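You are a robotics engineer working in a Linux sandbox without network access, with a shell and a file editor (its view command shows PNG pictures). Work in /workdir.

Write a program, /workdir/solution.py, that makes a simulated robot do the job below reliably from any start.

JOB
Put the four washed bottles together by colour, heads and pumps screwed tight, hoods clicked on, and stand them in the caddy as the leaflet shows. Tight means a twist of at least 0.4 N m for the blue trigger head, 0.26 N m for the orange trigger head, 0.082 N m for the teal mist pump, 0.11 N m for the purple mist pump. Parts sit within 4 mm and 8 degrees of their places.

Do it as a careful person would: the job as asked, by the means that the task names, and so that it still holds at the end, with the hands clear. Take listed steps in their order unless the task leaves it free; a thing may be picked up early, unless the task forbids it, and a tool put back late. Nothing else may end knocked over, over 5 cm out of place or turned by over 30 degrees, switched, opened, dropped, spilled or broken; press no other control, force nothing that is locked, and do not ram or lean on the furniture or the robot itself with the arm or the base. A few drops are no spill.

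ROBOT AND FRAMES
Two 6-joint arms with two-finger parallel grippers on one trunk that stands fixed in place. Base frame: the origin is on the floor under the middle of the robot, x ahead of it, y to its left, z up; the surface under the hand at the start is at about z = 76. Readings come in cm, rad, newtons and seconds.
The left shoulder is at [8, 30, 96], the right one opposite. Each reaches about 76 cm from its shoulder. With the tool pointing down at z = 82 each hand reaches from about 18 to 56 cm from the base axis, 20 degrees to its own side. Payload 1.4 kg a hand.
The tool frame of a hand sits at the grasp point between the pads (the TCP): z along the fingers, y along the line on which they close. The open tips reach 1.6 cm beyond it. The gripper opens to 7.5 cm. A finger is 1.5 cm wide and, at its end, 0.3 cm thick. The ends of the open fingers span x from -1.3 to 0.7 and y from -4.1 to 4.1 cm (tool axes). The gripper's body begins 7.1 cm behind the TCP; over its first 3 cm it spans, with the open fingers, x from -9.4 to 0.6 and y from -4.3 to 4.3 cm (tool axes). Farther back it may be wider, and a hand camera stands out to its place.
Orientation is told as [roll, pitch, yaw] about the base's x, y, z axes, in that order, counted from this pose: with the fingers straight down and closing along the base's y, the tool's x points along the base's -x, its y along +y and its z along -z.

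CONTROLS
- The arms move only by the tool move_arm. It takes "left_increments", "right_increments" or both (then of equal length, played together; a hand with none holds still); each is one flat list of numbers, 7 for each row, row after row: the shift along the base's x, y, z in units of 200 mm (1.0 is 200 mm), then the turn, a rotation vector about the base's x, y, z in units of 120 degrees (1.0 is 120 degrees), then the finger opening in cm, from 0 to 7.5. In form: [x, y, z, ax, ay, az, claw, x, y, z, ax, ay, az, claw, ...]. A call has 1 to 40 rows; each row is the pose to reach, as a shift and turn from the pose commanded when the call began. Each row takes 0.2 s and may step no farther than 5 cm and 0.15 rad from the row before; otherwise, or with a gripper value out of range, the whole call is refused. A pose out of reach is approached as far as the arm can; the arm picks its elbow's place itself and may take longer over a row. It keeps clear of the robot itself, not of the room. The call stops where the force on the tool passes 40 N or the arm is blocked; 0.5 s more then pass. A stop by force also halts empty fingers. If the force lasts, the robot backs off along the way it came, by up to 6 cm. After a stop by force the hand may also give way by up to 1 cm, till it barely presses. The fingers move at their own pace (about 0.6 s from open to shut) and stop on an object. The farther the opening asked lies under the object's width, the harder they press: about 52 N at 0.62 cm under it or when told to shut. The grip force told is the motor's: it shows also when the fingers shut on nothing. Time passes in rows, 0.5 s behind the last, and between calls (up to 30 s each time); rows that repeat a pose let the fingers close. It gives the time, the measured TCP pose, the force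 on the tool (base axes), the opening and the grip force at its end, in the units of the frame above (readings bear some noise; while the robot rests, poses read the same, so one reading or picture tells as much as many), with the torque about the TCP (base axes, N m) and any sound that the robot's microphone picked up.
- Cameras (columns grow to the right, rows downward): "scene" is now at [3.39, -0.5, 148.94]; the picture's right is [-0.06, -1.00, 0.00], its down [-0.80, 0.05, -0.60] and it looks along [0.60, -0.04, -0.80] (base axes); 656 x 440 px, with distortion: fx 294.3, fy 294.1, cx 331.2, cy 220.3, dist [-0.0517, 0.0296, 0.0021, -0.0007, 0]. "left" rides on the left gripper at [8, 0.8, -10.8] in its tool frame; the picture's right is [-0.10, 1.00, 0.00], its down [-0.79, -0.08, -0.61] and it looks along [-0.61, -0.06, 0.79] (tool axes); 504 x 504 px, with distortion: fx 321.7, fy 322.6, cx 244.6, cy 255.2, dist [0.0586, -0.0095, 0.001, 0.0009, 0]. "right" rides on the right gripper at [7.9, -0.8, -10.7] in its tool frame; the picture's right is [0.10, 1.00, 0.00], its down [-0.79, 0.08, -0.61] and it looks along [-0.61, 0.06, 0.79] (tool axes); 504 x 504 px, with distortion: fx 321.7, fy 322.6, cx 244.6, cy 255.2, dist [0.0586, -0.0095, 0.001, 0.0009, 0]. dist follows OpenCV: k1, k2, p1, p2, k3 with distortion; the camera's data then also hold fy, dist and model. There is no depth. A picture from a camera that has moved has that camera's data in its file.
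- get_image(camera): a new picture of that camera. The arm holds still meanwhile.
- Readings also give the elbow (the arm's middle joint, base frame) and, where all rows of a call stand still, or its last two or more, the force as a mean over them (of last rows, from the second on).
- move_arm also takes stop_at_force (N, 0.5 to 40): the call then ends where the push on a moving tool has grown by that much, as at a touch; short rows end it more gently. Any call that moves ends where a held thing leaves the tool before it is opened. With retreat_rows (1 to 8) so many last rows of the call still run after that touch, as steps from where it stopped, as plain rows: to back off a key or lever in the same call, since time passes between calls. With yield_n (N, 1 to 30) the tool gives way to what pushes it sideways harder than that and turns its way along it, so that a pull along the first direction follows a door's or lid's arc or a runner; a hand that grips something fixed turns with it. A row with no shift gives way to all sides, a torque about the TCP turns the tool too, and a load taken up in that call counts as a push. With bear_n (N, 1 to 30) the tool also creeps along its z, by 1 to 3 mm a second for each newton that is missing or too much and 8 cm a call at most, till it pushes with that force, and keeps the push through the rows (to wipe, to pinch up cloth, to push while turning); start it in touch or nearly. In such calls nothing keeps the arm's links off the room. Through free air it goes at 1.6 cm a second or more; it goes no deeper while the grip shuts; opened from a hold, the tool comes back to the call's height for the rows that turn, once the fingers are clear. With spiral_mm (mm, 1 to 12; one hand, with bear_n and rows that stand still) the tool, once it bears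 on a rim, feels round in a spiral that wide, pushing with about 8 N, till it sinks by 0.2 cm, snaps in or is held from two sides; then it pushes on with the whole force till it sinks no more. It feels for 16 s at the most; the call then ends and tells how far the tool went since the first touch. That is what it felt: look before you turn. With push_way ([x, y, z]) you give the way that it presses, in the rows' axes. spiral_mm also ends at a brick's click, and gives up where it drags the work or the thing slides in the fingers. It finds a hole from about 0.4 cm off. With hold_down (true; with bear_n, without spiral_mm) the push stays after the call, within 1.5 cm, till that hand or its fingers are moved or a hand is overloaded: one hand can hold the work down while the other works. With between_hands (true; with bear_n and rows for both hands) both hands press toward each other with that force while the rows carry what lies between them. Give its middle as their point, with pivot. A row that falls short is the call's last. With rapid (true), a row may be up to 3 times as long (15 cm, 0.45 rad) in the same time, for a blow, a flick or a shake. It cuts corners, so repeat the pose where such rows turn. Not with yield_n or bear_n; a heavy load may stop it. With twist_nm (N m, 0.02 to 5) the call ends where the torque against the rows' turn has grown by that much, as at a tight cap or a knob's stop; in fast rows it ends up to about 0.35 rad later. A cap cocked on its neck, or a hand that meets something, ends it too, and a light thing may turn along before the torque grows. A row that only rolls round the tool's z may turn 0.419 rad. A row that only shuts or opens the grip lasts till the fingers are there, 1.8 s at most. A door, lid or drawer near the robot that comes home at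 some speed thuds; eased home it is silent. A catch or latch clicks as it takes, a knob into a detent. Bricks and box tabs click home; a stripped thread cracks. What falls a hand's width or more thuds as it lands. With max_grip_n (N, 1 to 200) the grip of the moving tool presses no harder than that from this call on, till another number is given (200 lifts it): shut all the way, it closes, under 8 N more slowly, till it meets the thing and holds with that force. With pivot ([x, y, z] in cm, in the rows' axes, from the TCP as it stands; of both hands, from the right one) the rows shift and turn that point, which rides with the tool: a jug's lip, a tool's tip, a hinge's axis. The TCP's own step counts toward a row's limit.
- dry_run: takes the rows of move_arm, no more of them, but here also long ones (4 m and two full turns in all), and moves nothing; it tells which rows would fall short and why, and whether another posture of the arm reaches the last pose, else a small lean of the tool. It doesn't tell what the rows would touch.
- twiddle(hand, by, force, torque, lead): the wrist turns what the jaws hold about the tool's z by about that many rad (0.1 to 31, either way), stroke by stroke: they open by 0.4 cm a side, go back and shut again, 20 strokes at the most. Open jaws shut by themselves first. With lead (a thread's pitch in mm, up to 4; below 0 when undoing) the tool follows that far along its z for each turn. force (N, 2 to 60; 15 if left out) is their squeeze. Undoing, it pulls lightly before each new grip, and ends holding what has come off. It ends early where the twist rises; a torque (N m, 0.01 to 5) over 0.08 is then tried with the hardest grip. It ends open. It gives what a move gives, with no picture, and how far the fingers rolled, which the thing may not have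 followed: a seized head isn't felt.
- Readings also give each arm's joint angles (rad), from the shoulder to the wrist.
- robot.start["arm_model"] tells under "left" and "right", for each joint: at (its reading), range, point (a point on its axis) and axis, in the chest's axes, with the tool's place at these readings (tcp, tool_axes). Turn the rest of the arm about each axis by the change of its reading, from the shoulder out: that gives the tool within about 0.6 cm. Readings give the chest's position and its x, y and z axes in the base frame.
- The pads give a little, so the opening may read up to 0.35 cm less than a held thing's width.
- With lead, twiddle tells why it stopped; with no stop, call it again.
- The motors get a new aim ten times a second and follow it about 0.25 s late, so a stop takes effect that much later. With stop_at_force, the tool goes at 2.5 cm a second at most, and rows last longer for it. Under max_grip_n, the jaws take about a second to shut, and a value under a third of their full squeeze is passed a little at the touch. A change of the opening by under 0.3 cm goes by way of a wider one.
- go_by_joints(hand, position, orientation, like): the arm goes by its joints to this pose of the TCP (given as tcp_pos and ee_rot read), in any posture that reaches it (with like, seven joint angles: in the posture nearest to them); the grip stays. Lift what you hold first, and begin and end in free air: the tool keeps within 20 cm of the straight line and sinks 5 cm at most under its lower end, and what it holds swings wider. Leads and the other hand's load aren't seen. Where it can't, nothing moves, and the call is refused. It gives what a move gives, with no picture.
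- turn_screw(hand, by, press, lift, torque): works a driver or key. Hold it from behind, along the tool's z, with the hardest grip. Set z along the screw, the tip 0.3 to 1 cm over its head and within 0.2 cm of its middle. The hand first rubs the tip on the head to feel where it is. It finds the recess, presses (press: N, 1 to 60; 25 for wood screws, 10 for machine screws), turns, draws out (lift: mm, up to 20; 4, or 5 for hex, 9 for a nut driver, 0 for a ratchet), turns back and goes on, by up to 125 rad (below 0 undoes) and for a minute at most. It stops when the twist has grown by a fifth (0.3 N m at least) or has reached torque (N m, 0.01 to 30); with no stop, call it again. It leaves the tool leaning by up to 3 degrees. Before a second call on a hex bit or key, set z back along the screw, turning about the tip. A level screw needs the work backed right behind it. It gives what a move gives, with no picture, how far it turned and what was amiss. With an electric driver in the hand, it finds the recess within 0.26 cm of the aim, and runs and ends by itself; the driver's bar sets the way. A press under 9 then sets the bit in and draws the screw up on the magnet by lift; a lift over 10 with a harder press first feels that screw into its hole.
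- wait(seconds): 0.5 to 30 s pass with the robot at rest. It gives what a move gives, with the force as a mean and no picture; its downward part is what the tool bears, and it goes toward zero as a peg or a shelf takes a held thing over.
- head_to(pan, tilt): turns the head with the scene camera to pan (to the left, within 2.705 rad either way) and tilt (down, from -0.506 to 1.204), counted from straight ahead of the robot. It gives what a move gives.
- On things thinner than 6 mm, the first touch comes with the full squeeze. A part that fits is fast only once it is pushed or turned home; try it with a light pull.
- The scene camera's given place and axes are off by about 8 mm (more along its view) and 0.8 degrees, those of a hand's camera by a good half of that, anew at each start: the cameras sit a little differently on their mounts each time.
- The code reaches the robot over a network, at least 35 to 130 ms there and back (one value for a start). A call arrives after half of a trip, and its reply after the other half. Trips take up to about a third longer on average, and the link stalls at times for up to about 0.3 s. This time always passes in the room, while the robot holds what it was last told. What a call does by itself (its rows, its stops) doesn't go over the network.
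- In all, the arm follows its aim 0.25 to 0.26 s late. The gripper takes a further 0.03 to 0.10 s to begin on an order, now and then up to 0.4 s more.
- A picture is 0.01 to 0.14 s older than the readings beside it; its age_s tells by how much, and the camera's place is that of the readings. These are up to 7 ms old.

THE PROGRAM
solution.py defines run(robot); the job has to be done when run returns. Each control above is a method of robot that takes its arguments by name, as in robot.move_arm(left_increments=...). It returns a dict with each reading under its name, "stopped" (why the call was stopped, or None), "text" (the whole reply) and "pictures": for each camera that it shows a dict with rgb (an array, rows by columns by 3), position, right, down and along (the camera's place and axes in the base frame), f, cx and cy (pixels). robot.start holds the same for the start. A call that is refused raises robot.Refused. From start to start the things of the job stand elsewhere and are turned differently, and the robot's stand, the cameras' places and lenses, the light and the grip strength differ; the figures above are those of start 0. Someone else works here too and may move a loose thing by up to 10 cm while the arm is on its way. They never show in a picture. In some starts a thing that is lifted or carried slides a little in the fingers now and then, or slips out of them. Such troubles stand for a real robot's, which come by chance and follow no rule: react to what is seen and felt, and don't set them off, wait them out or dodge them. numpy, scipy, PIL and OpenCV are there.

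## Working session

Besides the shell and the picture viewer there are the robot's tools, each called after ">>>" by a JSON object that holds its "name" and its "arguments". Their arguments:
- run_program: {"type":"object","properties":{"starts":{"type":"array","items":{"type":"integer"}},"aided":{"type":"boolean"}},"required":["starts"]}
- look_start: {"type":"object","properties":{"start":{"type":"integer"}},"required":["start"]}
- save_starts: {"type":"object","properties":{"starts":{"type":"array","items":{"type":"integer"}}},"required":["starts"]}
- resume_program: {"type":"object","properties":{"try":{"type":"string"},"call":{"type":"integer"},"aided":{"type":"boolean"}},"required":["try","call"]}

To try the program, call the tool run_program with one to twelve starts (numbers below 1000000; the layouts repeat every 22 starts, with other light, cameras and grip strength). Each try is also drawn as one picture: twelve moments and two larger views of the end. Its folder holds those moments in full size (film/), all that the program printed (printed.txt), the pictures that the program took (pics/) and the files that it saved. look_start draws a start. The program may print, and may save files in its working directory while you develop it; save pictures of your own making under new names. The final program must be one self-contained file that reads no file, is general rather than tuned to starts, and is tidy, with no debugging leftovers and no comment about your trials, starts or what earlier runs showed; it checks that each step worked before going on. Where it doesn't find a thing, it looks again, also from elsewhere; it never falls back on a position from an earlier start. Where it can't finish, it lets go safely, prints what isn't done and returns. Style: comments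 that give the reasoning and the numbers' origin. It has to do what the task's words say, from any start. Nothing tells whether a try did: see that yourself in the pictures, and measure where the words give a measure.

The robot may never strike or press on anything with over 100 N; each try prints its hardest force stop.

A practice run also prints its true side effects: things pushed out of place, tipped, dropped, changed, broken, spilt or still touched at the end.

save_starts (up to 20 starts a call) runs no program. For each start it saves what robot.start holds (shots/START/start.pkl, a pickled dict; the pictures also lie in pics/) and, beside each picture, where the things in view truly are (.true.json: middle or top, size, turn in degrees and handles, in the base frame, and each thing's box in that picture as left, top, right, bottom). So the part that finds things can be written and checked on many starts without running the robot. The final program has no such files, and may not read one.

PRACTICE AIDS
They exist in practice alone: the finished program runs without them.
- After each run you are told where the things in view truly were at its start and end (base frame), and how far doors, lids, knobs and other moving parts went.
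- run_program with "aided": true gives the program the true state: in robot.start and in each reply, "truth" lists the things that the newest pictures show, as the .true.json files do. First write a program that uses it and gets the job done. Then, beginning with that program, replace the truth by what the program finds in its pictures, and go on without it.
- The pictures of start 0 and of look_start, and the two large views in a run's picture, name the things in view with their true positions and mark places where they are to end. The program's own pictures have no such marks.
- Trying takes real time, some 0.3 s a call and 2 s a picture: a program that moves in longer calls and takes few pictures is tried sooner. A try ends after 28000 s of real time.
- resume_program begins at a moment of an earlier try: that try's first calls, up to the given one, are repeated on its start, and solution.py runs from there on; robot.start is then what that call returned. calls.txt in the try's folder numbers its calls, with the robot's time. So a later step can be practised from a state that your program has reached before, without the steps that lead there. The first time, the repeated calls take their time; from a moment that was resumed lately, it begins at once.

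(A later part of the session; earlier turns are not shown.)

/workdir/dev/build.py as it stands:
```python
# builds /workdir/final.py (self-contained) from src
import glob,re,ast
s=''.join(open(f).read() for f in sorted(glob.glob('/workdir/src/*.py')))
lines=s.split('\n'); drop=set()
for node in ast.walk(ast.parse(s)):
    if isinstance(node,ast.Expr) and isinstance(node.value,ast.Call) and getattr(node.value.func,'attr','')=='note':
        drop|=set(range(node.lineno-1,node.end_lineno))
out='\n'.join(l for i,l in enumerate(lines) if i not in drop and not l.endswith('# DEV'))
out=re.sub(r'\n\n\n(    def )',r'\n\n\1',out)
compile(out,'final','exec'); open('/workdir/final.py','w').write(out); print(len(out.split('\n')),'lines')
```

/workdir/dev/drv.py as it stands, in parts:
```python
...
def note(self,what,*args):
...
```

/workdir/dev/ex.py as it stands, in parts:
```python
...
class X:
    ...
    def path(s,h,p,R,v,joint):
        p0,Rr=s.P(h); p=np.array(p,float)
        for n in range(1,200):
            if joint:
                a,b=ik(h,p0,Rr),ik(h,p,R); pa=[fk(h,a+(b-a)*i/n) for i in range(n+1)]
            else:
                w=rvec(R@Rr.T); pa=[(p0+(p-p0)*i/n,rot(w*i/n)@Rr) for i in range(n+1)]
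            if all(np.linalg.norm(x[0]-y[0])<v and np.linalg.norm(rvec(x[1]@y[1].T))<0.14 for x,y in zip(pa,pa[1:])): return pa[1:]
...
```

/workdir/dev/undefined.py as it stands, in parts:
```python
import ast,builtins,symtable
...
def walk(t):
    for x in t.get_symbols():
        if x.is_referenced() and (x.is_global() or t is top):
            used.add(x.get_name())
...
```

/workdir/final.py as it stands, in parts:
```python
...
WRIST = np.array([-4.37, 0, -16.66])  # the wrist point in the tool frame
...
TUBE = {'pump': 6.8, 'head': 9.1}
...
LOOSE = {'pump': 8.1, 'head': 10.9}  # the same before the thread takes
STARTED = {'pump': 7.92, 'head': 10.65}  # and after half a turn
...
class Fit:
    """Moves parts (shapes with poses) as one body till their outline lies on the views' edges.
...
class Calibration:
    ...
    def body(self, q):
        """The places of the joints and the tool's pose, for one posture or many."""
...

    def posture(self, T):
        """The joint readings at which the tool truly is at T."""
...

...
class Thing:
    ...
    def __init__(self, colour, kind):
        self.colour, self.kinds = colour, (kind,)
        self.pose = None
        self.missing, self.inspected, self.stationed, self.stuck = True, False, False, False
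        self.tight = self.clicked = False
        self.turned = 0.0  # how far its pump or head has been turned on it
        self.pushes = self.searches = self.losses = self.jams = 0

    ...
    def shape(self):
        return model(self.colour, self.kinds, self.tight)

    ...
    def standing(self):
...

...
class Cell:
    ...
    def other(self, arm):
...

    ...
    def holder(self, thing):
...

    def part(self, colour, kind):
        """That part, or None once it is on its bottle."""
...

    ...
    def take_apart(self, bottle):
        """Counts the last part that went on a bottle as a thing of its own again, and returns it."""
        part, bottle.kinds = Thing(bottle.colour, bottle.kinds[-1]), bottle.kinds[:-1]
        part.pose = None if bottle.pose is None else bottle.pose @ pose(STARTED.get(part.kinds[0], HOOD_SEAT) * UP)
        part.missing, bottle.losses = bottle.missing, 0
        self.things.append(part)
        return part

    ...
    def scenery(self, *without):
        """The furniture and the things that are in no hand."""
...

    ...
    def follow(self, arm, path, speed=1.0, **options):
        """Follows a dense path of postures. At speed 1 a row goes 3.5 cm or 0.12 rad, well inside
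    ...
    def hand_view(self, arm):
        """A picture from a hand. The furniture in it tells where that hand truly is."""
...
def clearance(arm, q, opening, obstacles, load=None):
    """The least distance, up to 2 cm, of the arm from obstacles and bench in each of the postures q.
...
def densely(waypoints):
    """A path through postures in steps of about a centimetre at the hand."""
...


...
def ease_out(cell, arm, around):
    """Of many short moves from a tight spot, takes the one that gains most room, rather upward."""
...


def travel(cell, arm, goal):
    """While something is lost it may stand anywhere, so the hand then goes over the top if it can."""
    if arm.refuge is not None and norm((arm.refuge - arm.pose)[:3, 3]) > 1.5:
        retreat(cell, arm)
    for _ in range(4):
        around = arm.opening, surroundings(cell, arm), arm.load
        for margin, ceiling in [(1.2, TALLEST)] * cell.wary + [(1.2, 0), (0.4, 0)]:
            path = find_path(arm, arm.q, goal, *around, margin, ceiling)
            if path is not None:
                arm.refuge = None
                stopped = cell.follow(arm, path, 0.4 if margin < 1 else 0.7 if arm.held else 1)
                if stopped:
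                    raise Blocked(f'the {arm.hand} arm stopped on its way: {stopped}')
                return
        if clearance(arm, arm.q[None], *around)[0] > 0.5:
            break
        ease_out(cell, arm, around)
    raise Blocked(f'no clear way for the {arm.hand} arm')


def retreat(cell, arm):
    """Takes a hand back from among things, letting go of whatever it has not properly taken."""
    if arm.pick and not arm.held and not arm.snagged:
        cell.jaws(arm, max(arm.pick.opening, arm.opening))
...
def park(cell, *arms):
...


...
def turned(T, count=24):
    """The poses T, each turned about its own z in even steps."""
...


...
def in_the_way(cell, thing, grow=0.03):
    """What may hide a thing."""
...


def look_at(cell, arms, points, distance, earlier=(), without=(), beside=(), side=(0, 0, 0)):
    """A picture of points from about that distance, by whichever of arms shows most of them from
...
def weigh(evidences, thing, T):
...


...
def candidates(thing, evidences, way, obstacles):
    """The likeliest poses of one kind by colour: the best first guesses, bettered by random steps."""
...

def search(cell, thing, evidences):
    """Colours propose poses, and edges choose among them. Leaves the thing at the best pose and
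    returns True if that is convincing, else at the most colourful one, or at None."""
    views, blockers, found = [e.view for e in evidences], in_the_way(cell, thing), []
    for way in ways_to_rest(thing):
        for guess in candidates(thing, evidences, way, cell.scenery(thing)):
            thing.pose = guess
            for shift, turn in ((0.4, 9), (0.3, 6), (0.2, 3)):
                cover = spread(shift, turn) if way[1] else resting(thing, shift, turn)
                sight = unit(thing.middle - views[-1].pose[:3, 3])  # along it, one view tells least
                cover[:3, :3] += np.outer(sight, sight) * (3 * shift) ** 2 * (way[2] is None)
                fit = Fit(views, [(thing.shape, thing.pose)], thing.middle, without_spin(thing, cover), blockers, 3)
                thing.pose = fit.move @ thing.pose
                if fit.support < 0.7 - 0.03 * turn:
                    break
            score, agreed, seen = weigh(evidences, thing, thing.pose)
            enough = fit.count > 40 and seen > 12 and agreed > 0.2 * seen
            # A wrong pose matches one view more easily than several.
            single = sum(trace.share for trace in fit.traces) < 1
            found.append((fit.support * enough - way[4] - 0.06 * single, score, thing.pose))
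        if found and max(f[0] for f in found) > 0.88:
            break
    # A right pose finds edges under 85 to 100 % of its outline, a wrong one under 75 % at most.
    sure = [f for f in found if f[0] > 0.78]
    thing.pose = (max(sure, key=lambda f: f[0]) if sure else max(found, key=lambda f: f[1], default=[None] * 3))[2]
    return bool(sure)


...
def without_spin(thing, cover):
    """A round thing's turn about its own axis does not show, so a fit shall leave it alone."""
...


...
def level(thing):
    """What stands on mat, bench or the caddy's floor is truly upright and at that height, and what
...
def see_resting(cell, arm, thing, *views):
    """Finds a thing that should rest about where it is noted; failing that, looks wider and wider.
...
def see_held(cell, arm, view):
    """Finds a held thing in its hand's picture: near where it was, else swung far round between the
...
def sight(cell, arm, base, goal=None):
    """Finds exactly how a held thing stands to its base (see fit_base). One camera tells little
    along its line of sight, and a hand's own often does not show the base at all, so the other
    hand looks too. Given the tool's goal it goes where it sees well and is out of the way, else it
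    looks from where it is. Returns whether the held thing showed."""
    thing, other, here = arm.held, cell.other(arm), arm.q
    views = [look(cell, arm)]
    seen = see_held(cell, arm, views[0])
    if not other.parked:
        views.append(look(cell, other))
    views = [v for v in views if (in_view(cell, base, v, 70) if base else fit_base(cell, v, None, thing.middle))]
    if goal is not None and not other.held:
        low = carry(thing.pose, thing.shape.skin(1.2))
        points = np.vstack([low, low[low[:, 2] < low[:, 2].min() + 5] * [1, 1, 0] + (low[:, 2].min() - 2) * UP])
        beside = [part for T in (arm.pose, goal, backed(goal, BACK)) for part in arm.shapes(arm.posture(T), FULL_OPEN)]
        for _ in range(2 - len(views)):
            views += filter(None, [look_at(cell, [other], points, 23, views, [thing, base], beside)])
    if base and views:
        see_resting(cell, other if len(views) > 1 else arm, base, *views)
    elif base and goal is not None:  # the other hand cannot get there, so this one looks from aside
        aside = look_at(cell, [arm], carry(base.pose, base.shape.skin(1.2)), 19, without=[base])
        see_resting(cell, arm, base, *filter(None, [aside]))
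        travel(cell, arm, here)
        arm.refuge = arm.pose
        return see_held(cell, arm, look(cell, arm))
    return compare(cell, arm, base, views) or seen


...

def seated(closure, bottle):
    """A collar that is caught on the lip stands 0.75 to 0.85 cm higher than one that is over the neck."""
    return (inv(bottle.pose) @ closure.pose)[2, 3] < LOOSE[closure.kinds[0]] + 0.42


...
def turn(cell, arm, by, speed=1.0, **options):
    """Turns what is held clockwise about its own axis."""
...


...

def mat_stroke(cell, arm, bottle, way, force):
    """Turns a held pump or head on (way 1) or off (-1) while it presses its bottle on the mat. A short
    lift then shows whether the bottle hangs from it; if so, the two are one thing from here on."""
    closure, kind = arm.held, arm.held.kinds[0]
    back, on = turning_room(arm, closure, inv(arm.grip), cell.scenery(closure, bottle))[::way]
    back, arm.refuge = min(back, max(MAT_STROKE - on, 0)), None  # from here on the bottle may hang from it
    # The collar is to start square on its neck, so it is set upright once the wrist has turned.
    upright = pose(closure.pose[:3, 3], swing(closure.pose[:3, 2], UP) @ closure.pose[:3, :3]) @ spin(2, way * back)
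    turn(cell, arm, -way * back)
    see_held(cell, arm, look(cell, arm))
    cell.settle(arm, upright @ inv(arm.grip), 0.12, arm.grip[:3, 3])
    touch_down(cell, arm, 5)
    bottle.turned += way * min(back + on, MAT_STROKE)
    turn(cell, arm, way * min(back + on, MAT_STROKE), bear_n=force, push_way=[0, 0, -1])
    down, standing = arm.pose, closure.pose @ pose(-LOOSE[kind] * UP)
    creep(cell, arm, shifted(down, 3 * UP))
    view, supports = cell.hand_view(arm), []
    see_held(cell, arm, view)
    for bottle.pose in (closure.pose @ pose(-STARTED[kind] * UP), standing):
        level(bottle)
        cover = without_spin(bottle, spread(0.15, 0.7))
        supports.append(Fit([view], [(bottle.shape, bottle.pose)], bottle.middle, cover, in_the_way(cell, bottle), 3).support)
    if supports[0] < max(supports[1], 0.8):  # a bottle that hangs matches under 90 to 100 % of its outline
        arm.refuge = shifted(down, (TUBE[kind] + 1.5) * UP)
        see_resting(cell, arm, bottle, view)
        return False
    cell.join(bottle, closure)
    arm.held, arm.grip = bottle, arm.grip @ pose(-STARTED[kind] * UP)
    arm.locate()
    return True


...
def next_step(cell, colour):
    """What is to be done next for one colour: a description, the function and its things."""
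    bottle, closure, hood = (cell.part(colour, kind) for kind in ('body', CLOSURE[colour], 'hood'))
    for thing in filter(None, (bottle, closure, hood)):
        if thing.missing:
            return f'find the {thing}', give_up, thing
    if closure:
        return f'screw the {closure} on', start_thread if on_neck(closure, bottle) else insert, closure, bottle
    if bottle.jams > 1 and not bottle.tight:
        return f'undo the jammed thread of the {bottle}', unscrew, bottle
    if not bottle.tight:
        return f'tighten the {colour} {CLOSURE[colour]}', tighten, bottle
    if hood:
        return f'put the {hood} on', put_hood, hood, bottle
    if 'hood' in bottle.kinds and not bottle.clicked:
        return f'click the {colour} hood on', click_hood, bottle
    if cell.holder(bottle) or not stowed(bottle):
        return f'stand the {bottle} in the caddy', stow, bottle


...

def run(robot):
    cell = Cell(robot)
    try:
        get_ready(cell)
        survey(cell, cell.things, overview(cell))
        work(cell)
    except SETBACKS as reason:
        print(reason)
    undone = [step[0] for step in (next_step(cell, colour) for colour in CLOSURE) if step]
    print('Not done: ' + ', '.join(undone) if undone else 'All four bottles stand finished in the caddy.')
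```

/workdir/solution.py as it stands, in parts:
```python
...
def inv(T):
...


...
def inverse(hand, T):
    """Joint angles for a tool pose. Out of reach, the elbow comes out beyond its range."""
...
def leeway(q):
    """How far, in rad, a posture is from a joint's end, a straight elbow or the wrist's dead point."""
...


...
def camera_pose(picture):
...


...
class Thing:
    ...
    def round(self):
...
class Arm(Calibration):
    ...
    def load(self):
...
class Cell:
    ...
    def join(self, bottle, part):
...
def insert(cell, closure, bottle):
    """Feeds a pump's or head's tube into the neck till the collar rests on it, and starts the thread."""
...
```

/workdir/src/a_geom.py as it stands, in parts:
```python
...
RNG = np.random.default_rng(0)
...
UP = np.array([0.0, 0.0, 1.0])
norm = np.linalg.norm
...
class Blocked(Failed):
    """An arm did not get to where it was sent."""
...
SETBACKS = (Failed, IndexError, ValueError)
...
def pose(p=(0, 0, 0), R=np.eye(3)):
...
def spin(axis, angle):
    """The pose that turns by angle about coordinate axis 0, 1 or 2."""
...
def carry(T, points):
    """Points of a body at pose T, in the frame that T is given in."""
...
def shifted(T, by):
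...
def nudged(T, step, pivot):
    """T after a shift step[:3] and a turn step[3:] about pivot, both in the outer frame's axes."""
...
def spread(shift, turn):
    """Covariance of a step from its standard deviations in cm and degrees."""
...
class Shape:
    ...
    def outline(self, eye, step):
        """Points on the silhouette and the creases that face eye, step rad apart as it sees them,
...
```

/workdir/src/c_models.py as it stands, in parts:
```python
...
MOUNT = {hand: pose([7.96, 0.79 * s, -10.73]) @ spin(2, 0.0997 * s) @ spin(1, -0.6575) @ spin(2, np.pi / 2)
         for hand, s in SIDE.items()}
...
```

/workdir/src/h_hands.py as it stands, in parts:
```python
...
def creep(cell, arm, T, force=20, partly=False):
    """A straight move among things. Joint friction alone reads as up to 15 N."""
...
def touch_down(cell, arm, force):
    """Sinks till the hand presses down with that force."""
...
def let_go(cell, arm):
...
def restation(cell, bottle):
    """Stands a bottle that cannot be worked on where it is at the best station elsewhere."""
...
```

View /tmp/b146.png

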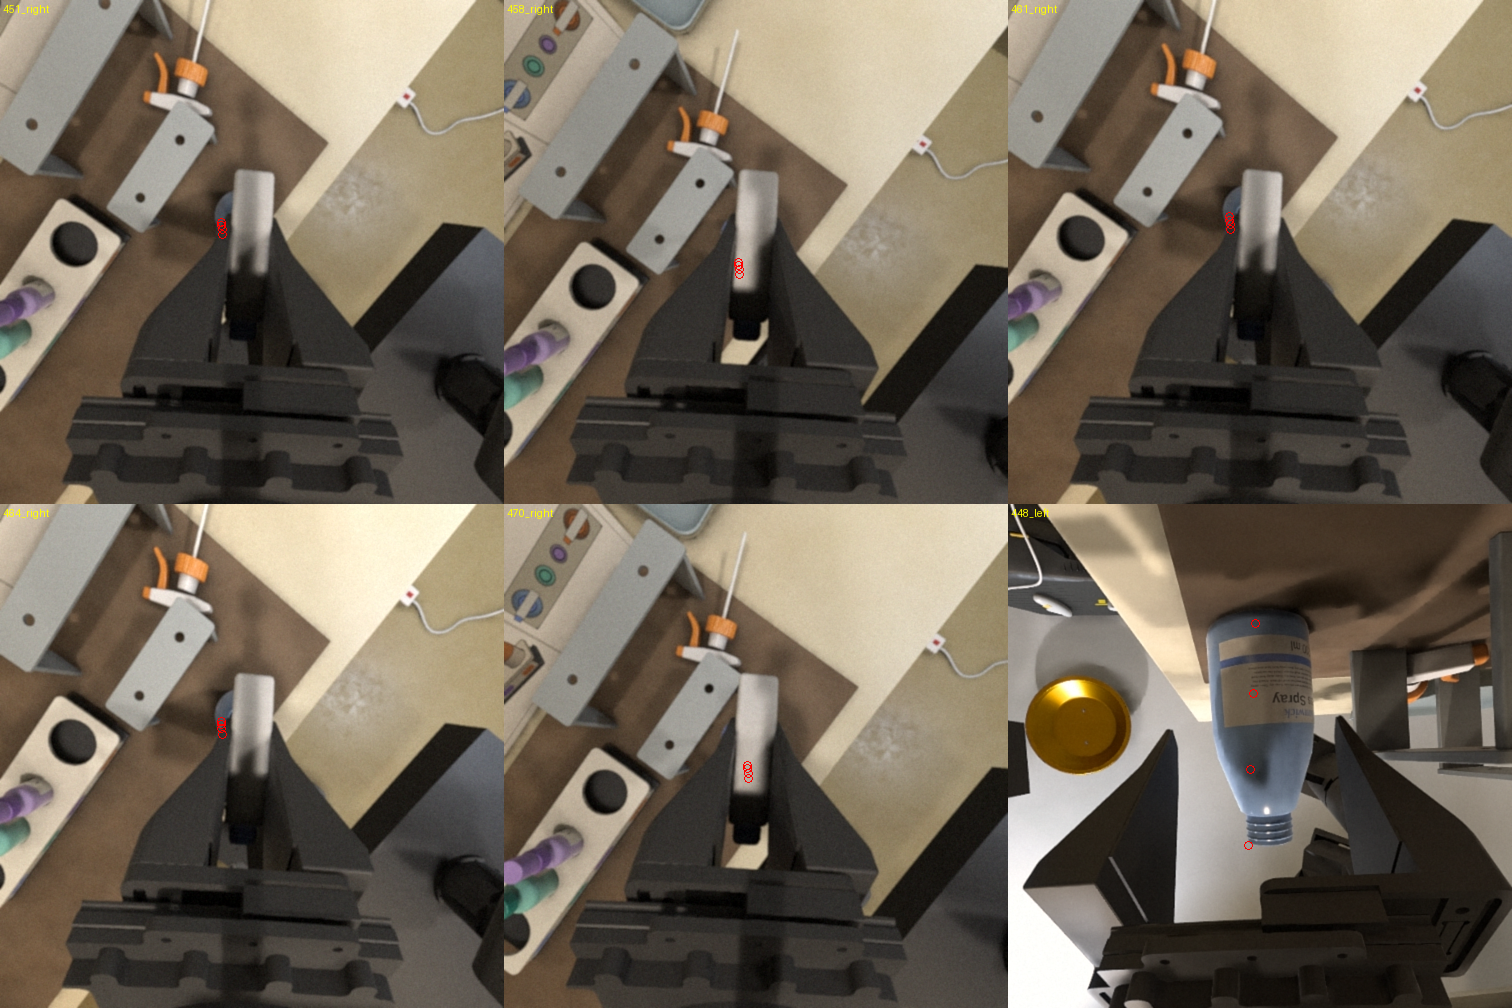

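```bash
cd /workdir; cat > /tmp/p2.py <<'E'
import json,sys,numpy as np
sys.path.insert(0,'/workdir')
from solution import *
from PIL import Image, ImageDraw
R='/workdir/runs/037_start137/pics/'
out=Image.new('RGB',(504*3,1008))
for i,n in enumerate(['841_right','852_right','859_right','843_left','850_left','853_left']):
    d=json.load(open(R+n+'.json')); a=np.array(Image.open(R+n+'.png').convert('RGB'))
    im=Image.fromarray((255*(a/255.)**0.6).astype('uint8')); D=ImageDraw.Draw(im)
    D.text((3,3),n,fill=(255,255,0)); out.paste(im,(i%3*504,i//3*504))
    h=n.split('_')[1]; T2=camera_pose(d)@inv(MOUNT[h]); q=inverse(h,T2); print(n,T2[:3,3].round(1),T2[:3,2].round(2),q.round(2),leeway(q).round(2))
out.save('/tmp/b137.png')
E
python /tmp/p2.py; python - <<'E'
L=[l.split() for l in open('/workdir/runs/037_start137/calls.txt')]
g=[i for i,l in enumerate(L) if l[-1]=='get_image']
import glob,os
P=sorted(int(os.path.basename(f).split('_')[0]) for f in glob.glob('/workdir/runs/037_start137/pics/*.png'))[3:]
print(len(g),len(P))
k=P.index(852)
print([' '.join(l) for l in L[g[k]:g[k+4]+1]])
E
cat dev/w1.py | head -40; cat dev/e.sh; sed -n 120,175p src/c_models.py
```

```text
841_right [36.9 18.4 99. ] [ 0.85  0.52 -0.06] [ 1.17  0.51  1.9  -0.77  2.19  0.09] 0.77
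852_right [36.7 17.9 88.4] [0.83 0.55 0.  ] [ 1.16  0.82  2.   -1.25  2.15  0.03] 0.29
859_right [33.  16.2 86.9] [0.84 0.55 0.03] [ 1.23  0.84  2.13 -1.44  2.22  0.02] 0.1
843_left [ 36.4  24.1 107.3] [ 0.31 -0.52 -0.8 ] [-0.2   0.01  1.61  1.26  0.96  0.67] 0.27
850_left [ 33.3  24.5 106.2] [ 0.36 -0.58 -0.73] [-0.04 -0.36  1.91  1.16  0.93 -1.62] 0.38
853_left [ 33.3  24.5 106.2] [ 0.36 -0.58 -0.73] [-0.04 -0.36  1.91  1.16  0.93 -1.62] 0.38
311 311
['797 1632.4 s get_image', '798 1632.6 s get_image', '799 1633.8 s move_arm', '800 1634.8 s move_arm', '801 1636.2 s move_arm', '802 1637.9 s move_arm', '803 1639.5 s move_arm', '804 1639.5 s get_image', '805 1640.8 s move_arm', '806 1646.0 s move_arm', '807 1653.2 s move_arm', '808 1653.3 s get_image', '809 1659.2 s move_arm', '810 1659.3 s get_image']
from lib import *
def cp(s,name='surveyed',run=None):
    run=run or glob.glob(f'/workdir/runs/02[012]_start{s}')[0].split('/')[-1]
    n,st,extra=pickle.load(open(f'/workdir/runs/{run}/cp_{name}.pkl','rb'))
    cell=Cell(FakeRobot(s%22)); vars(cell).update(st)
    for t in cell.things:
        for k in ('stationed','clicked','inspected','pushes','jams','turned','searches','losses','stuck'): vars(t).setdefault(k,False)
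    for a in cell.arms.values():
        for k,v in (('shy',0.0),('snagged',False),('parked',False),('pick',None),('refuge',None)): vars(a).setdefault(k,v)
    cell.read({'text':'',**extra['reply']}); return cell,run
def agree(cell,view,thing,T):
    towards=at(inv(T),view.pose[:3,3])-thing.shape.centre
    points,white,_=(t[np.argmax(SIDES@towards)] for t in looks(thing.shape))
    points=carry(T,points[~white]); n=len(points)
    points=points[view.shows(points,[(s,A,.3) for s,A in FURNITURE+cell.loose(thing)+[(TRAY,TRAY_POSE)]])]
    return len(points)/n,len(points),lookup(view.paint(thing.colour),view.project(points)[0]).mean() if len(points) else 0
if __name__=='__main__':
  R=[];att=[]
  for s in range(22):
    if s==15: continue
    cell,run=cp(s); views,_=load_survey(run)
    for t in cell.things:
        if t.pose[2,2]<.9: att.append(f"{s}:{t.colour[0]}{t.kinds[0][:2]} t{np.degrees(np.arccos(t.pose[2,2])):.0f} r{np.degrees(np.arctan2(t.pose[2,1],-t.pose[2,0])):.0f} p{t.pose[:3,3].round(1)}")
        for k,v in enumerate(views):
            sh,n,a=agree(cell,v,t,t.pose); u=RNG.uniform(0,7)
            if n>=8 and sh>.4:
                b=agree(cell,v,t,shifted(t.pose,3*np.array([np.cos(u),np.sin(u),0])))
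                R.append((a,b[2],s,k,str(t),n,norm(v.pose[:3,3]-t.middle)))
  R.sort(); print(len(R)); [print(np.round(r[:2],2),*r[2:6],round(r[6])) for r in R[:14]]
  print(np.percentile([r[0] for r in R],[1,5,25,50]),np.percentile([r[1] for r in R],[25,50,75,90]))
  print('\n'.join(att))
#!/bin/bash
# edit script from stdin, kept in /tmp/last_edit.py
(echo "import sys; sys.path.insert(0,'/workdir/dev')"; echo "from ed import *"; cat) > /tmp/last_edit.py
rm -rf /tmp/src_bak; cp -r /workdir/src /tmp/src_bak
python /tmp/last_edit.py || { cp /tmp/src_bak/*.py /workdir/src/; echo "EDIT ROLLED BACK"; }
                [('body', 0.6, 6.3, 2 * profile[1][0]), ('neck', profile[-1][1] + 0.1, lip, 2 * neck)])
    if kind == 'hood':
        return [(lathe([(1.09, 0), (1.09, 2.33)]), colour)], [('hood', 0, 2.33, 2.18)]
    if kind == 'pump':
        return ([(lathe([(1.17, 0), (1.17, 1.32), (1.05, 1.44)]), colour),
                 (lathe([(0.9, 1.44), (0.9, 1.76), (0.57, 1.93)]), 'white'),
                 (lathe([(0.57, 1.93), (0.57, 3.2)], sides=12), 'white'),
                 (lathe([(0.15, -TUBE[kind]), (0.15, 0)], sides=8), 'tube')],
                [('collar', 0, 1.35, 2.34)])
    shroud = [(-3.26, 3.75), (-3.23, 4.21), (-1.21, 5.16), (3.55, 5.16), (3.55, 4.12), (0.5, 3.56), (-1.5, 3.5)]
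    knee = [(2.99, 2.1), (2.45, 2.0)]
    return ([(lathe([(1.66, 0), (1.66, 1.57), (1.51, 1.72)]), colour),
             (lathe([(1.06, 1.72), (0.95, 3.12)], sides=14), 'white'), (slab(shroud, 0.88), 'white'),
             (box((3.55, 4.5), (-0.61, 0.61), (4.22, 5.14)), colour),
             (slab([(2.21, 3.8), (3.1, 3.8)] + knee, 0.5), colour),
             (slab(knee + [(3.06, 0.99), (4.05, 0.23), (4.27, 0.45)], 0.5), colour),
             (lathe([(0.2, -TUBE[kind]), (0.2, 0)], sides=8), 'tube')],
            [('collar', 0, 1.6, 3.32), ('shroud', 3.6, 5.16, 1.76), ('tube', -TUBE[kind], -0.5, 0.4),
             ('nozzle', 3.4, 4.5, 1.0)])


@lru_cache(None)
def model(colour, kinds, tight):
    """The shape of one part, or of a bottle with further parts on it, with its handles."""
    solids, handles, marks = [], [], []
    for k, kind in enumerate(kinds):
        z = (SEAT if tight else STARTED).get(kind, HOOD_SEAT) if k else 0
        own, grips = pieces(kind, colour)
        hidden = (('tube',) if k else ()) + (('white',) if 'hood' in kinds else ())
        solids += [Solid(points + z * UP, paint) for points, paint in own if paint not in hidden]
        handles += [(what, low + z, high + z, width) for what, low, high, width in grips
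                    if len(kinds) == 1 or what in ('body', 'collar', 'shroud')]
    if kinds == ('body',):
        marks = [ring(BODIES[colour][1] - 0.06, BODIES[colour][2])]
    shape = Shape(solids, marks)
    shape.handles, shape.round = handles, 'head' not in kinds
    return shape
```

View /tmp/b137.png

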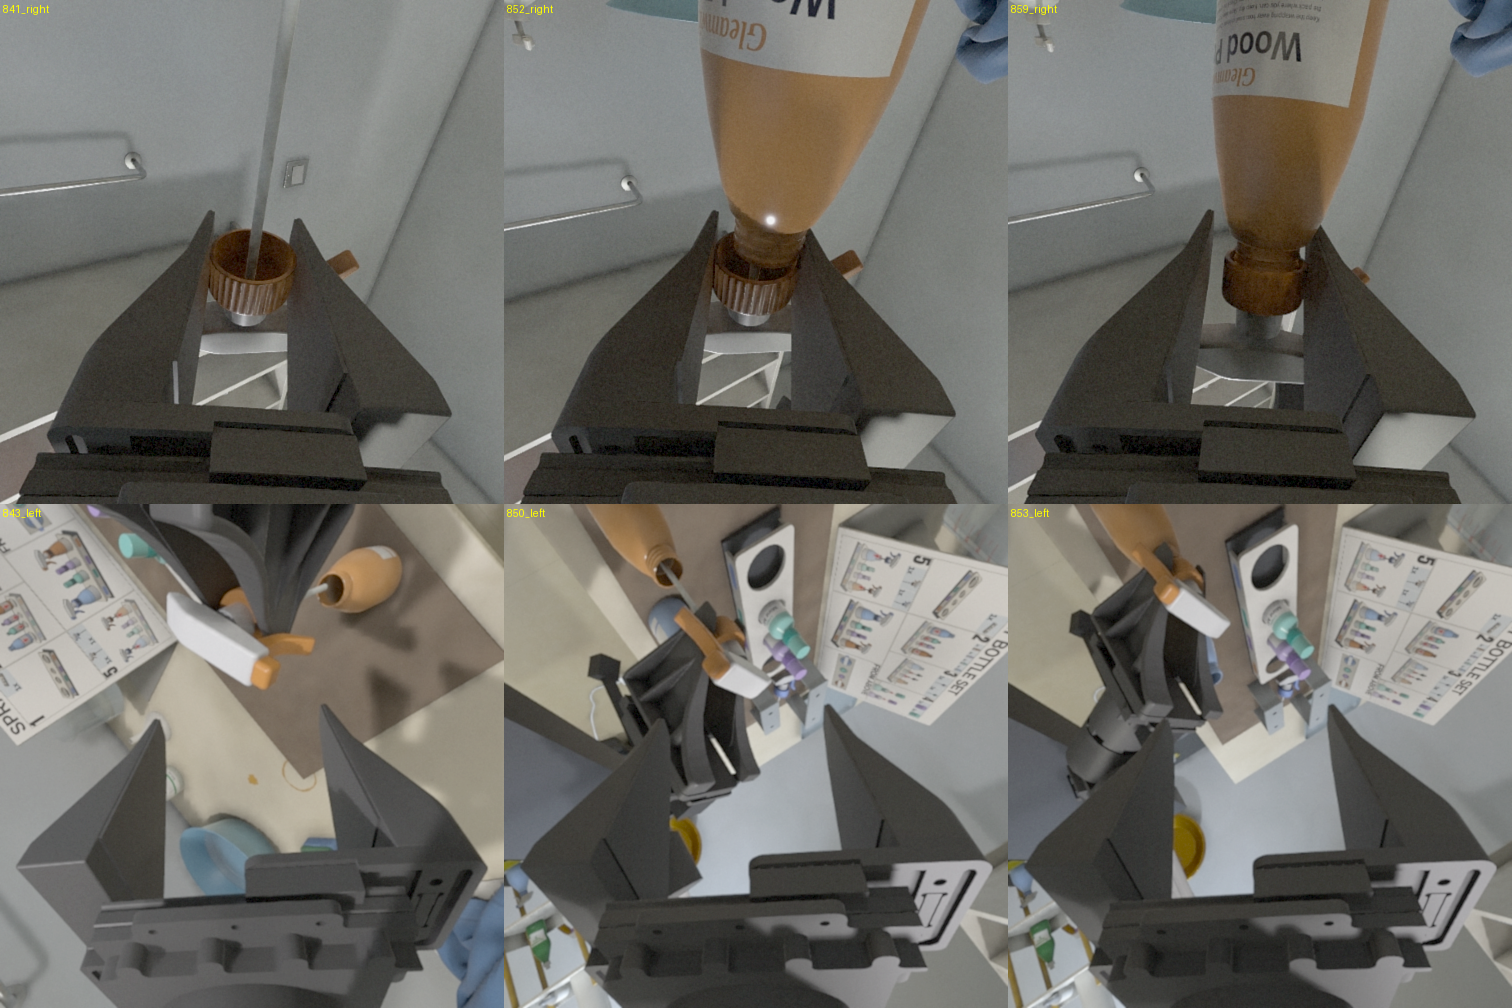

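```bash
cd /workdir; cp -r src src_bak8; grep -n "model(" src/*.py | grep -v "def model"; grep -n "^import\|^from" src/a_geom.py; grep -n "SETBACKS =" -A2 src/*.py; bash dev/e.sh <<'E'
sub('c_models','''def model(colour, kinds, tight):
    """The shape of one part, or of a bottle with further parts on it, with its handles."""''',
'''def model(colour, kinds, tight, unsure=False):
    """The shape of one part, or of a bottle with further parts on it, with its handles. A bottle
    whose thread is unsure is held by its body alone."""''')
sub('c_models',"if len(kinds) == 1 or what in ('body', 'collar', 'shroud')]",
 "if len(kinds) == 1 or what == 'body' or what in ('collar', 'shroud') and not unsure]")
sub('f_cell','''        self.tight = self.clicked = False
''','''        self.tight = self.clicked = False
        self.unsure = False  # its pump or head may merely sit on it
''')
sub('f_cell',"return model(self.colour, self.kinds, self.tight)","return model(self.colour, self.kinds, self.tight, self.unsure)")
sub('f_cell',"part.missing, bottle.losses = bottle.missing, 0","part.missing, bottle.losses, bottle.unsure = bottle.missing, 0, False")

sub('g_plan','''def travel(cell, arm, goal):''','''def bones(arm, q):
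    """Points along forearm and hand, and at the hand's camera."""
    joints, T = arm.body(q)
    forearm = np.linspace(joints[..., 1, :], joints[..., 2, :], 6, axis=-2)
    hand = carry(T, np.vstack([np.linspace(0, WRIST, 5), MOUNT[arm.hand][:3, 3]]))
    return np.concatenate([forearm, hand], -2)


def shy_away(cell, arm, around):
    """The robot keeps its arms farther apart than their shapes need. Of many short moves that are
    clear, this takes the one that leads most away from the other arm."""
    ends = arm.posture(nudged(arm.pose, RNG.normal(size=(300, 6)) * np.repeat([3, 0.08], 3), arm.pose[:3, 3]))
    stages, others = [arm.q + part * (ends - arm.q) for part in (0.2, 0.6, 1)], bones(cell.other(arm), cell.other(arm).q)
    crowding = sum(np.exp(-norm(bones(arm, q)[:, :, None] - others, axis=3) / 3).sum((1, 2)) for q in stages)
    least = min(clearance(arm, arm.q[None], *around)[0], 1.2) - 0.1
    usable = (leeway(ends) > 0.05) & (np.min([clearance(arm, q, *around) for q in stages], 0) > least)
    if usable.any():
        cell.follow(arm, densely([arm.q, ends[usable][crowding[usable].argmin()]]), 0.35, stop_at_force=12)


def travel(cell, arm, goal):''')
sub('g_plan','''            if path is not None:
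                arm.refuge = None
                stopped = cell.follow(arm, path, 0.4 if margin < 1 else 0.7 if arm.held else 1)
                if stopped:
                    raise Blocked(f'the {arm.hand} arm stopped on its way: {stopped}')
                return
        if clearance(arm, arm.q[None], *around)[0] > 0.5:
            break
        ease_out(cell, arm, around)
''','''            if path is not None:
                break
        if path is not None:
            arm.refuge = None
            stopped = cell.follow(arm, path, 0.4 if margin < 1 else 0.7 if arm.held else 1)
            if not stopped:
                return
            if stopped != 'out of reach' or "meet the robot's body" in cell.reply['text']:
                raise Blocked(f'the {arm.hand} arm stopped on its way: {stopped}')
            shy_away(cell, arm, around)
        elif clearance(arm, arm.q[None], *around)[0] > 0.5:
            break
        else:
            ease_out(cell, arm, around)
''')

sub('g_track','''            views += filter(None, [look_at(cell, [other], points, 23, views, [thing, base], beside)])
''','''            attempts = (look_at(cell, [other], points, far, views, [thing, base], beside) for far in (23, 33))
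            views += itertools.islice(filter(None, attempts), 1)
''')

sub('g_sight','''def search(cell, thing, evidences):''','''def still_on(cell, thing, evidences):
    """The likeliest poses for a pump or head on the neck of its bottle, if that lies."""
    bottle = cell.part(thing.colour, 'body')
    if thing.kinds[0] not in TUBE or bottle.missing or bottle.pose[2, 2] > 0.5:
        return []
    T = turned(bottle.pose @ pose(STARTED[thing.kinds[0]] * UP))
    return T[np.argsort(-weigh(evidences, thing, T)[0])[:3]]


def search(cell, thing, evidences):''')
sub('g_sight','''        for guess in candidates(thing, evidences, way, cell.scenery(thing)):
''','''        raised = still_on(cell, thing, evidences) if way[2] is None else []
        for guess in [*candidates(thing, evidences, way, cell.scenery(thing)), *raised]:
''')

sub('j_screw','''def seated(closure, bottle):''','''def fallen_with(cell, closure, bottle):
    """Whether a bottle lies with the collar still on its neck."""
    T = inv(bottle.pose) @ closure.pose
    lies = bottle.pose[2, 2] < 0.5 and not cell.holder(bottle) and not cell.holder(closure)
    return lies and norm(T[:2, 3]) < 1.3 and abs(T[2, 3] - LOOSE[closure.kinds[0]]) < 1.5 and T[2, 2] > 0.93


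def stand_up(cell, closure, bottle):
    """Stands up a bottle that has fallen with its pump or head on. Its thread is then started anew."""
    if closure:
        nozzle = (inv(bottle.pose) @ closure.pose)[:2, 0]
        bottle.pose = bottle.pose @ spin(2, np.arctan2(nozzle[1], nozzle[0]))
        cell.join(bottle, closure)
        bottle.unsure, bottle.inspected = True, False
    if cell.holder(bottle) or not bottle.standing:
        restation(cell, bottle)
    cell.take_apart(bottle)


def seated(closure, bottle):''')
sub('j_screw','''def mat_stroke(cell, arm, bottle, way, force):''','''def hangs(cell, arm, bottle, standing, way):
    """Whether a bottle hangs from its lifted closure or is still at the pose standing. Where it is,
    it matches under 90 to 100 % of its outline. In deep shade neither place does, so the wrist then
    turns back to see it in other light."""
    closure, totals = arm.held, np.zeros(2)
    for back in (0, 1.1, 1.1):
        if back:
            turn(cell, arm, -way * back)
        view, supports = cell.hand_view(arm), []
        see_held(cell, arm, view)
        for bottle.pose in (closure.pose @ pose(-STARTED[closure.kinds[0]] * UP), standing):
            level(bottle)
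            cover = without_spin(bottle, spread(0.15, 0.7))
            supports.append(Fit([view], [(bottle.shape, bottle.pose)], bottle.middle, cover, in_the_way(cell, bottle), 3).support)
        cell.note('text', 'hanging, standing', supports)
        totals += supports
        if max(supports) > 0.8:
            return supports[0] >= supports[1]
    return totals[0] > totals[1]


def mat_stroke(cell, arm, bottle, way, force):''')
sub('j_screw','''    down, standing = arm.pose, closure.pose @ pose(-LOOSE[kind] * UP)
    creep(cell, arm, shifted(down, 3 * UP))
    view, supports = cell.hand_view(arm), []
    see_held(cell, arm, view)
    for bottle.pose in (closure.pose @ pose(-STARTED[kind] * UP), standing):
        level(bottle)
        cover = without_spin(bottle, spread(0.15, 0.7))
        supports.append(Fit([view], [(bottle.shape, bottle.pose)], bottle.middle, cover, in_the_way(cell, bottle), 3).support)
    cell.note('text', 'hanging, standing', supports)
    if supports[0] < max(supports[1], 0.8):  # a bottle that hangs matches under 90 to 100 % of its outline
        arm.refuge = shifted(down, (TUBE[kind] + 1.5) * UP)
        see_resting(cell, arm, bottle, view)
        return False
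''','''    standing = closure.pose @ pose(-LOOSE[kind] * UP)
    creep(cell, arm, shifted(arm.pose, 3 * UP))
    if not hangs(cell, arm, bottle, standing, way):
        arm.refuge = shifted(arm.pose, (TUBE[kind] - 1.5) * UP)  # where the tube is out of the neck
        see_resting(cell, arm, bottle, cell.hand_view(arm))
        return False
''')

sub('k_job','''    if closure:
        return f'screw''','''    if bottle.unsure or closure and fallen_with(cell, closure, bottle):
        return f'stand the {colour} bottle up', stand_up, closure, bottle
    if closure:
        return f'screw''')
sub('k_job','''def run(robot):''','''def leave(cell, arm):
    """However the work has ended, what a hand still holds is lowered till it rests, and let go."""
    try:
        if arm.held:
            for _ in range(3):  # a call sinks by 8 cm at most
                touch_down(cell, arm, 3)
            let_go(cell, arm)
        park(cell, arm)
    except SETBACKS as reason:
        print(reason)


def run(robot):''')
sub('k_job','''        print(reason)
    undone =''','''        print(reason)
    for arm in cell.arms.values():
        leave(cell, arm)
    undone =''')
E
python dev/build.py; python dev/undefined.py 2>&1 | tail; cat dev/w2.py; cat dev/lib.py | head -60
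```

```text
src/f_cell.py:36:        return model(self.colour, self.kinds, self.tight)
11:import copy
12:import heapq
13:import itertools
14:import re
15:from functools import cached_property, lru_cache, reduce
17:import cv2
18:import numpy as np
19:from scipy import ndimage
20:from scipy.spatial import ConvexHull
21:from scipy.spatial.transform import Rotation
src/a_geom.py:39:SETBACKS = (Failed, IndexError, ValueError)
src/a_geom.py-40-
src/a_geom.py-41-
3411 lines
unused local width room
unused local name genexpr
unused local grow in_the_way
unused local count first_guesses
unused local colour find_missing
unused local planned draw_out
unused local k __init__
unused local start way_out
unused globals {'finger', 'run'}
long lines 12
from w5 import *
def sim_move(cell,th,goal):
    for k in range(4):
        t=time.time(); p,direct=find_route(cell,th,goal)
        if p is None: print('   FAIL',th,th.pose[:3,3],f'{time.time()-t:.1f}s'); return False
        if VERB or not direct or p.merit<8: print('  ',th,'' if direct else 'STOP',desc(p,th.pose),f'{time.time()-t:.1f}s')
        th.pose=p.goal
        if direct: return True
    print('   LOOP',th)
VERB='-v' in sys.argv
def job(s):
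    cell=fix(cp(s)[0]); print('start',s)
    for c,k in CLOSURE.items():
        b,cl=cell.part(c,'body'),cell.part(c,k)
        T,m,stays=stations(cell,b)
        if not len(T): print('   no station',c); continue
        if VERB: print('  st',stays,len(T),m.max().round(1),T[:,:2,3].min(0),T[:,:2,3].max(0))
        if not stays and not sim_move(cell,b,Goal(turned(T,8),3,np.repeat(m,8))): b.pose=T[0]
        if not sim_move(cell,cl,Goal(turned(b.pose@pose([0,0,LOOSE[k]]),48),TUBE[k]+1.75,twisting=2)): cl.pose=b.pose@pose([0,0,LOOSE[k]])
        b.pose=cl.pose@pose([0,0,-LOOSE[k]]); b.kinds+=(k,); b.tight=True; cell.things.remove(cl)
        if k=='pump':
            h=cell.part(c,'hood')
            sim_move(cell,h,Goal(turned(b.pose@pose([0,0,HOOD_SEAT])),2.5,twisting=4))
            b.kinds+=('hood',); cell.things.remove(h)
        G=pose([0,HOLES[c][0],CADDY_FLOOR])@spin(2,np.pi/2)
        sim_move(cell,b,Goal(turned(G) if b.round else G,4.1))
if __name__=='__main__':
    for s in sys.argv[1:]:
        if s[0]!='-': job(int(s))
# loads src/*.py into one namespace (as the final file will be)
import os
os.environ.setdefault('OPENBLAS_NUM_THREADS','1')
import glob,pickle,time,sys
for _f in sorted(glob.glob('/workdir/src/*.py')): exec(compile(open(_f).read(),_f,'exec'),globals())
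from logs import load,grid,label
np.set_printoptions(precision=2,suppress=True,linewidth=170)
def overlay(v,parts,sc=1,crop=None,blockers=(),col=(0,255,0),px=3,im=None,gain=True):
    if im is None:
        g=min(2.2,200/np.percentile(v.rgb,97)) if gain else 1
        im=cv2.resize(np.clip(v.rgb[...,::-1]*max(g,1),0,255).astype(np.uint8),None,fx=sc,fy=sc,interpolation=cv2.INTER_CUBIC)
    if parts:
        t=Trace(v,parts,np.zeros(3),list(blockers),px)
        for u in t.uv: cv2.circle(im,tuple(np.round(((u+.5)*sc-.5)*4).astype(int)),2 if sc<2 else 4,col,-1,cv2.LINE_AA,2)
    if crop is not None:
        x,y,w,h=[int(c*sc) for c in crop]; im=cv2.copyMakeBorder(im,2000,2000,2000,2000,0)[2000+y:2000+y+h,2000+x:2000+x+w].copy()
    return im
KITXY={}
for s in range(22):
    import json
    for c in ('scene','left','right'):
        for o in json.load(open(f'/workdir/shots/{s}/pics/000_{c}.true.json'))['things']:
            KITXY.setdefault(s,{})[o['name']]=o
TRUE=KITXY
def kit_true(s):
    c=TRUE[s%22]['purple mist pump']['centre']; return pose([round((c[0]+4-44.5)/5)*5+44.5,round((c[1]+27)/5)*5,0])
def ortho(v,K,origin,du,dv,w,h,res=10):
    u,t=np.meshgrid(np.arange(int(w*res))/res,np.arange(int(h*res))/res)
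    P=np.array(origin)+u[...,None]*np.array(du)+t[...,None]*np.array(dv)
    uv,_=v.project(carry(K,P.reshape(-1,3)))
    return cv2.remap(v.rgb,uv.reshape(u.shape+(2,)).astype(np.float32),None,cv2.INTER_CUBIC)
def toolpose(s,h): return pose(s[h+'_tcp_pos'],Rotation.from_euler('xyz',s[h+'_ee_rot']).as_matrix())@TOOL_DOWN
def thing_pose(o):
    return pose(o['centre'])@spin(2,o['yaw']*DEG)
def regviews(name,s,pick=lambda l:True):
    L=load(name); out,mounts=pickle.load(open(f'/workdir/runs/{name}/reg.pkl','rb')); K=kit_true(s); R=[]
    for i,l in enumerate(L):
        if i not in out or not pick(l): continue
        v=View(l['pic'],out[i][0]); v.i,v.log,v.tool,v.name=i,l,out[i][1],name
        if l['cam']!='scene':
            I=inv(mounts[l['cam']]); v.robot=[(x,A,.15) for x,A in fingers(I,l['state'][l['cam']+'_opening'])]+[(PALM,I,.3),(Shape([Solid(box((-9,1),(-12,12),(-9,-6.3)))]),I,0)]
        v.truth={o['name']:{**o,'centre':at(inv(K),o['centre'])} for o in list(TRUE[s%22].values())+list(l.get('truth') or []) if 'centre' in o}
        R.append(v)
    return R
NAMES={'body':lambda c:f"{c} {'sprayer' if c in('blue','orange') else 'mister'} body",'head':lambda c:f'{c} trigger head','pump':lambda c:f'{c} mist pump','hood':lambda c:f'{c} spray hood'}
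def upright_pose(o,kind,K):
    c=at(inv(K),o['centre']); z=o['foot_top_z'][0]
    if kind in('body','hood'): return pose([c[0],c[1],ground(c) if z<76.8 else z])
    if kind=='pump': return pose([c[0],c[1],o['foot_top_z'][1]-3.2])
    T=pose([c[0],c[1],o['foot_top_z'][1]-5.3])@spin(2,np.pi+o['yaw']*DEG); return T@pose([-.6,0,0])
class FakeRobot:
    def __init__(s,start): s.start=pickle.load(open(f'/workdir/shots/{start}/start.pkl','rb'))
def fake_cell(s):
    cell=Cell(FakeRobot(s)); K=kit_true(s); cell.arms={h:Arm(h,inv(K)) for h in SIDE}; cell.read(cell.reply)
    for a in cell.arms.values(): a.q=PARKED.copy(); a.locate()
    for t in cell.things:
        o=TRUE[s%22][NAMES[t.kinds[0]](t.colour)]
        if o.get('tilt',9)<2: t.pose=upright_pose(o,t.kinds[0],K)
    return cell
def getthing(cell,c,k): return [t for t in cell.things if t.colour==c and t.kinds[0]==k][0]
```

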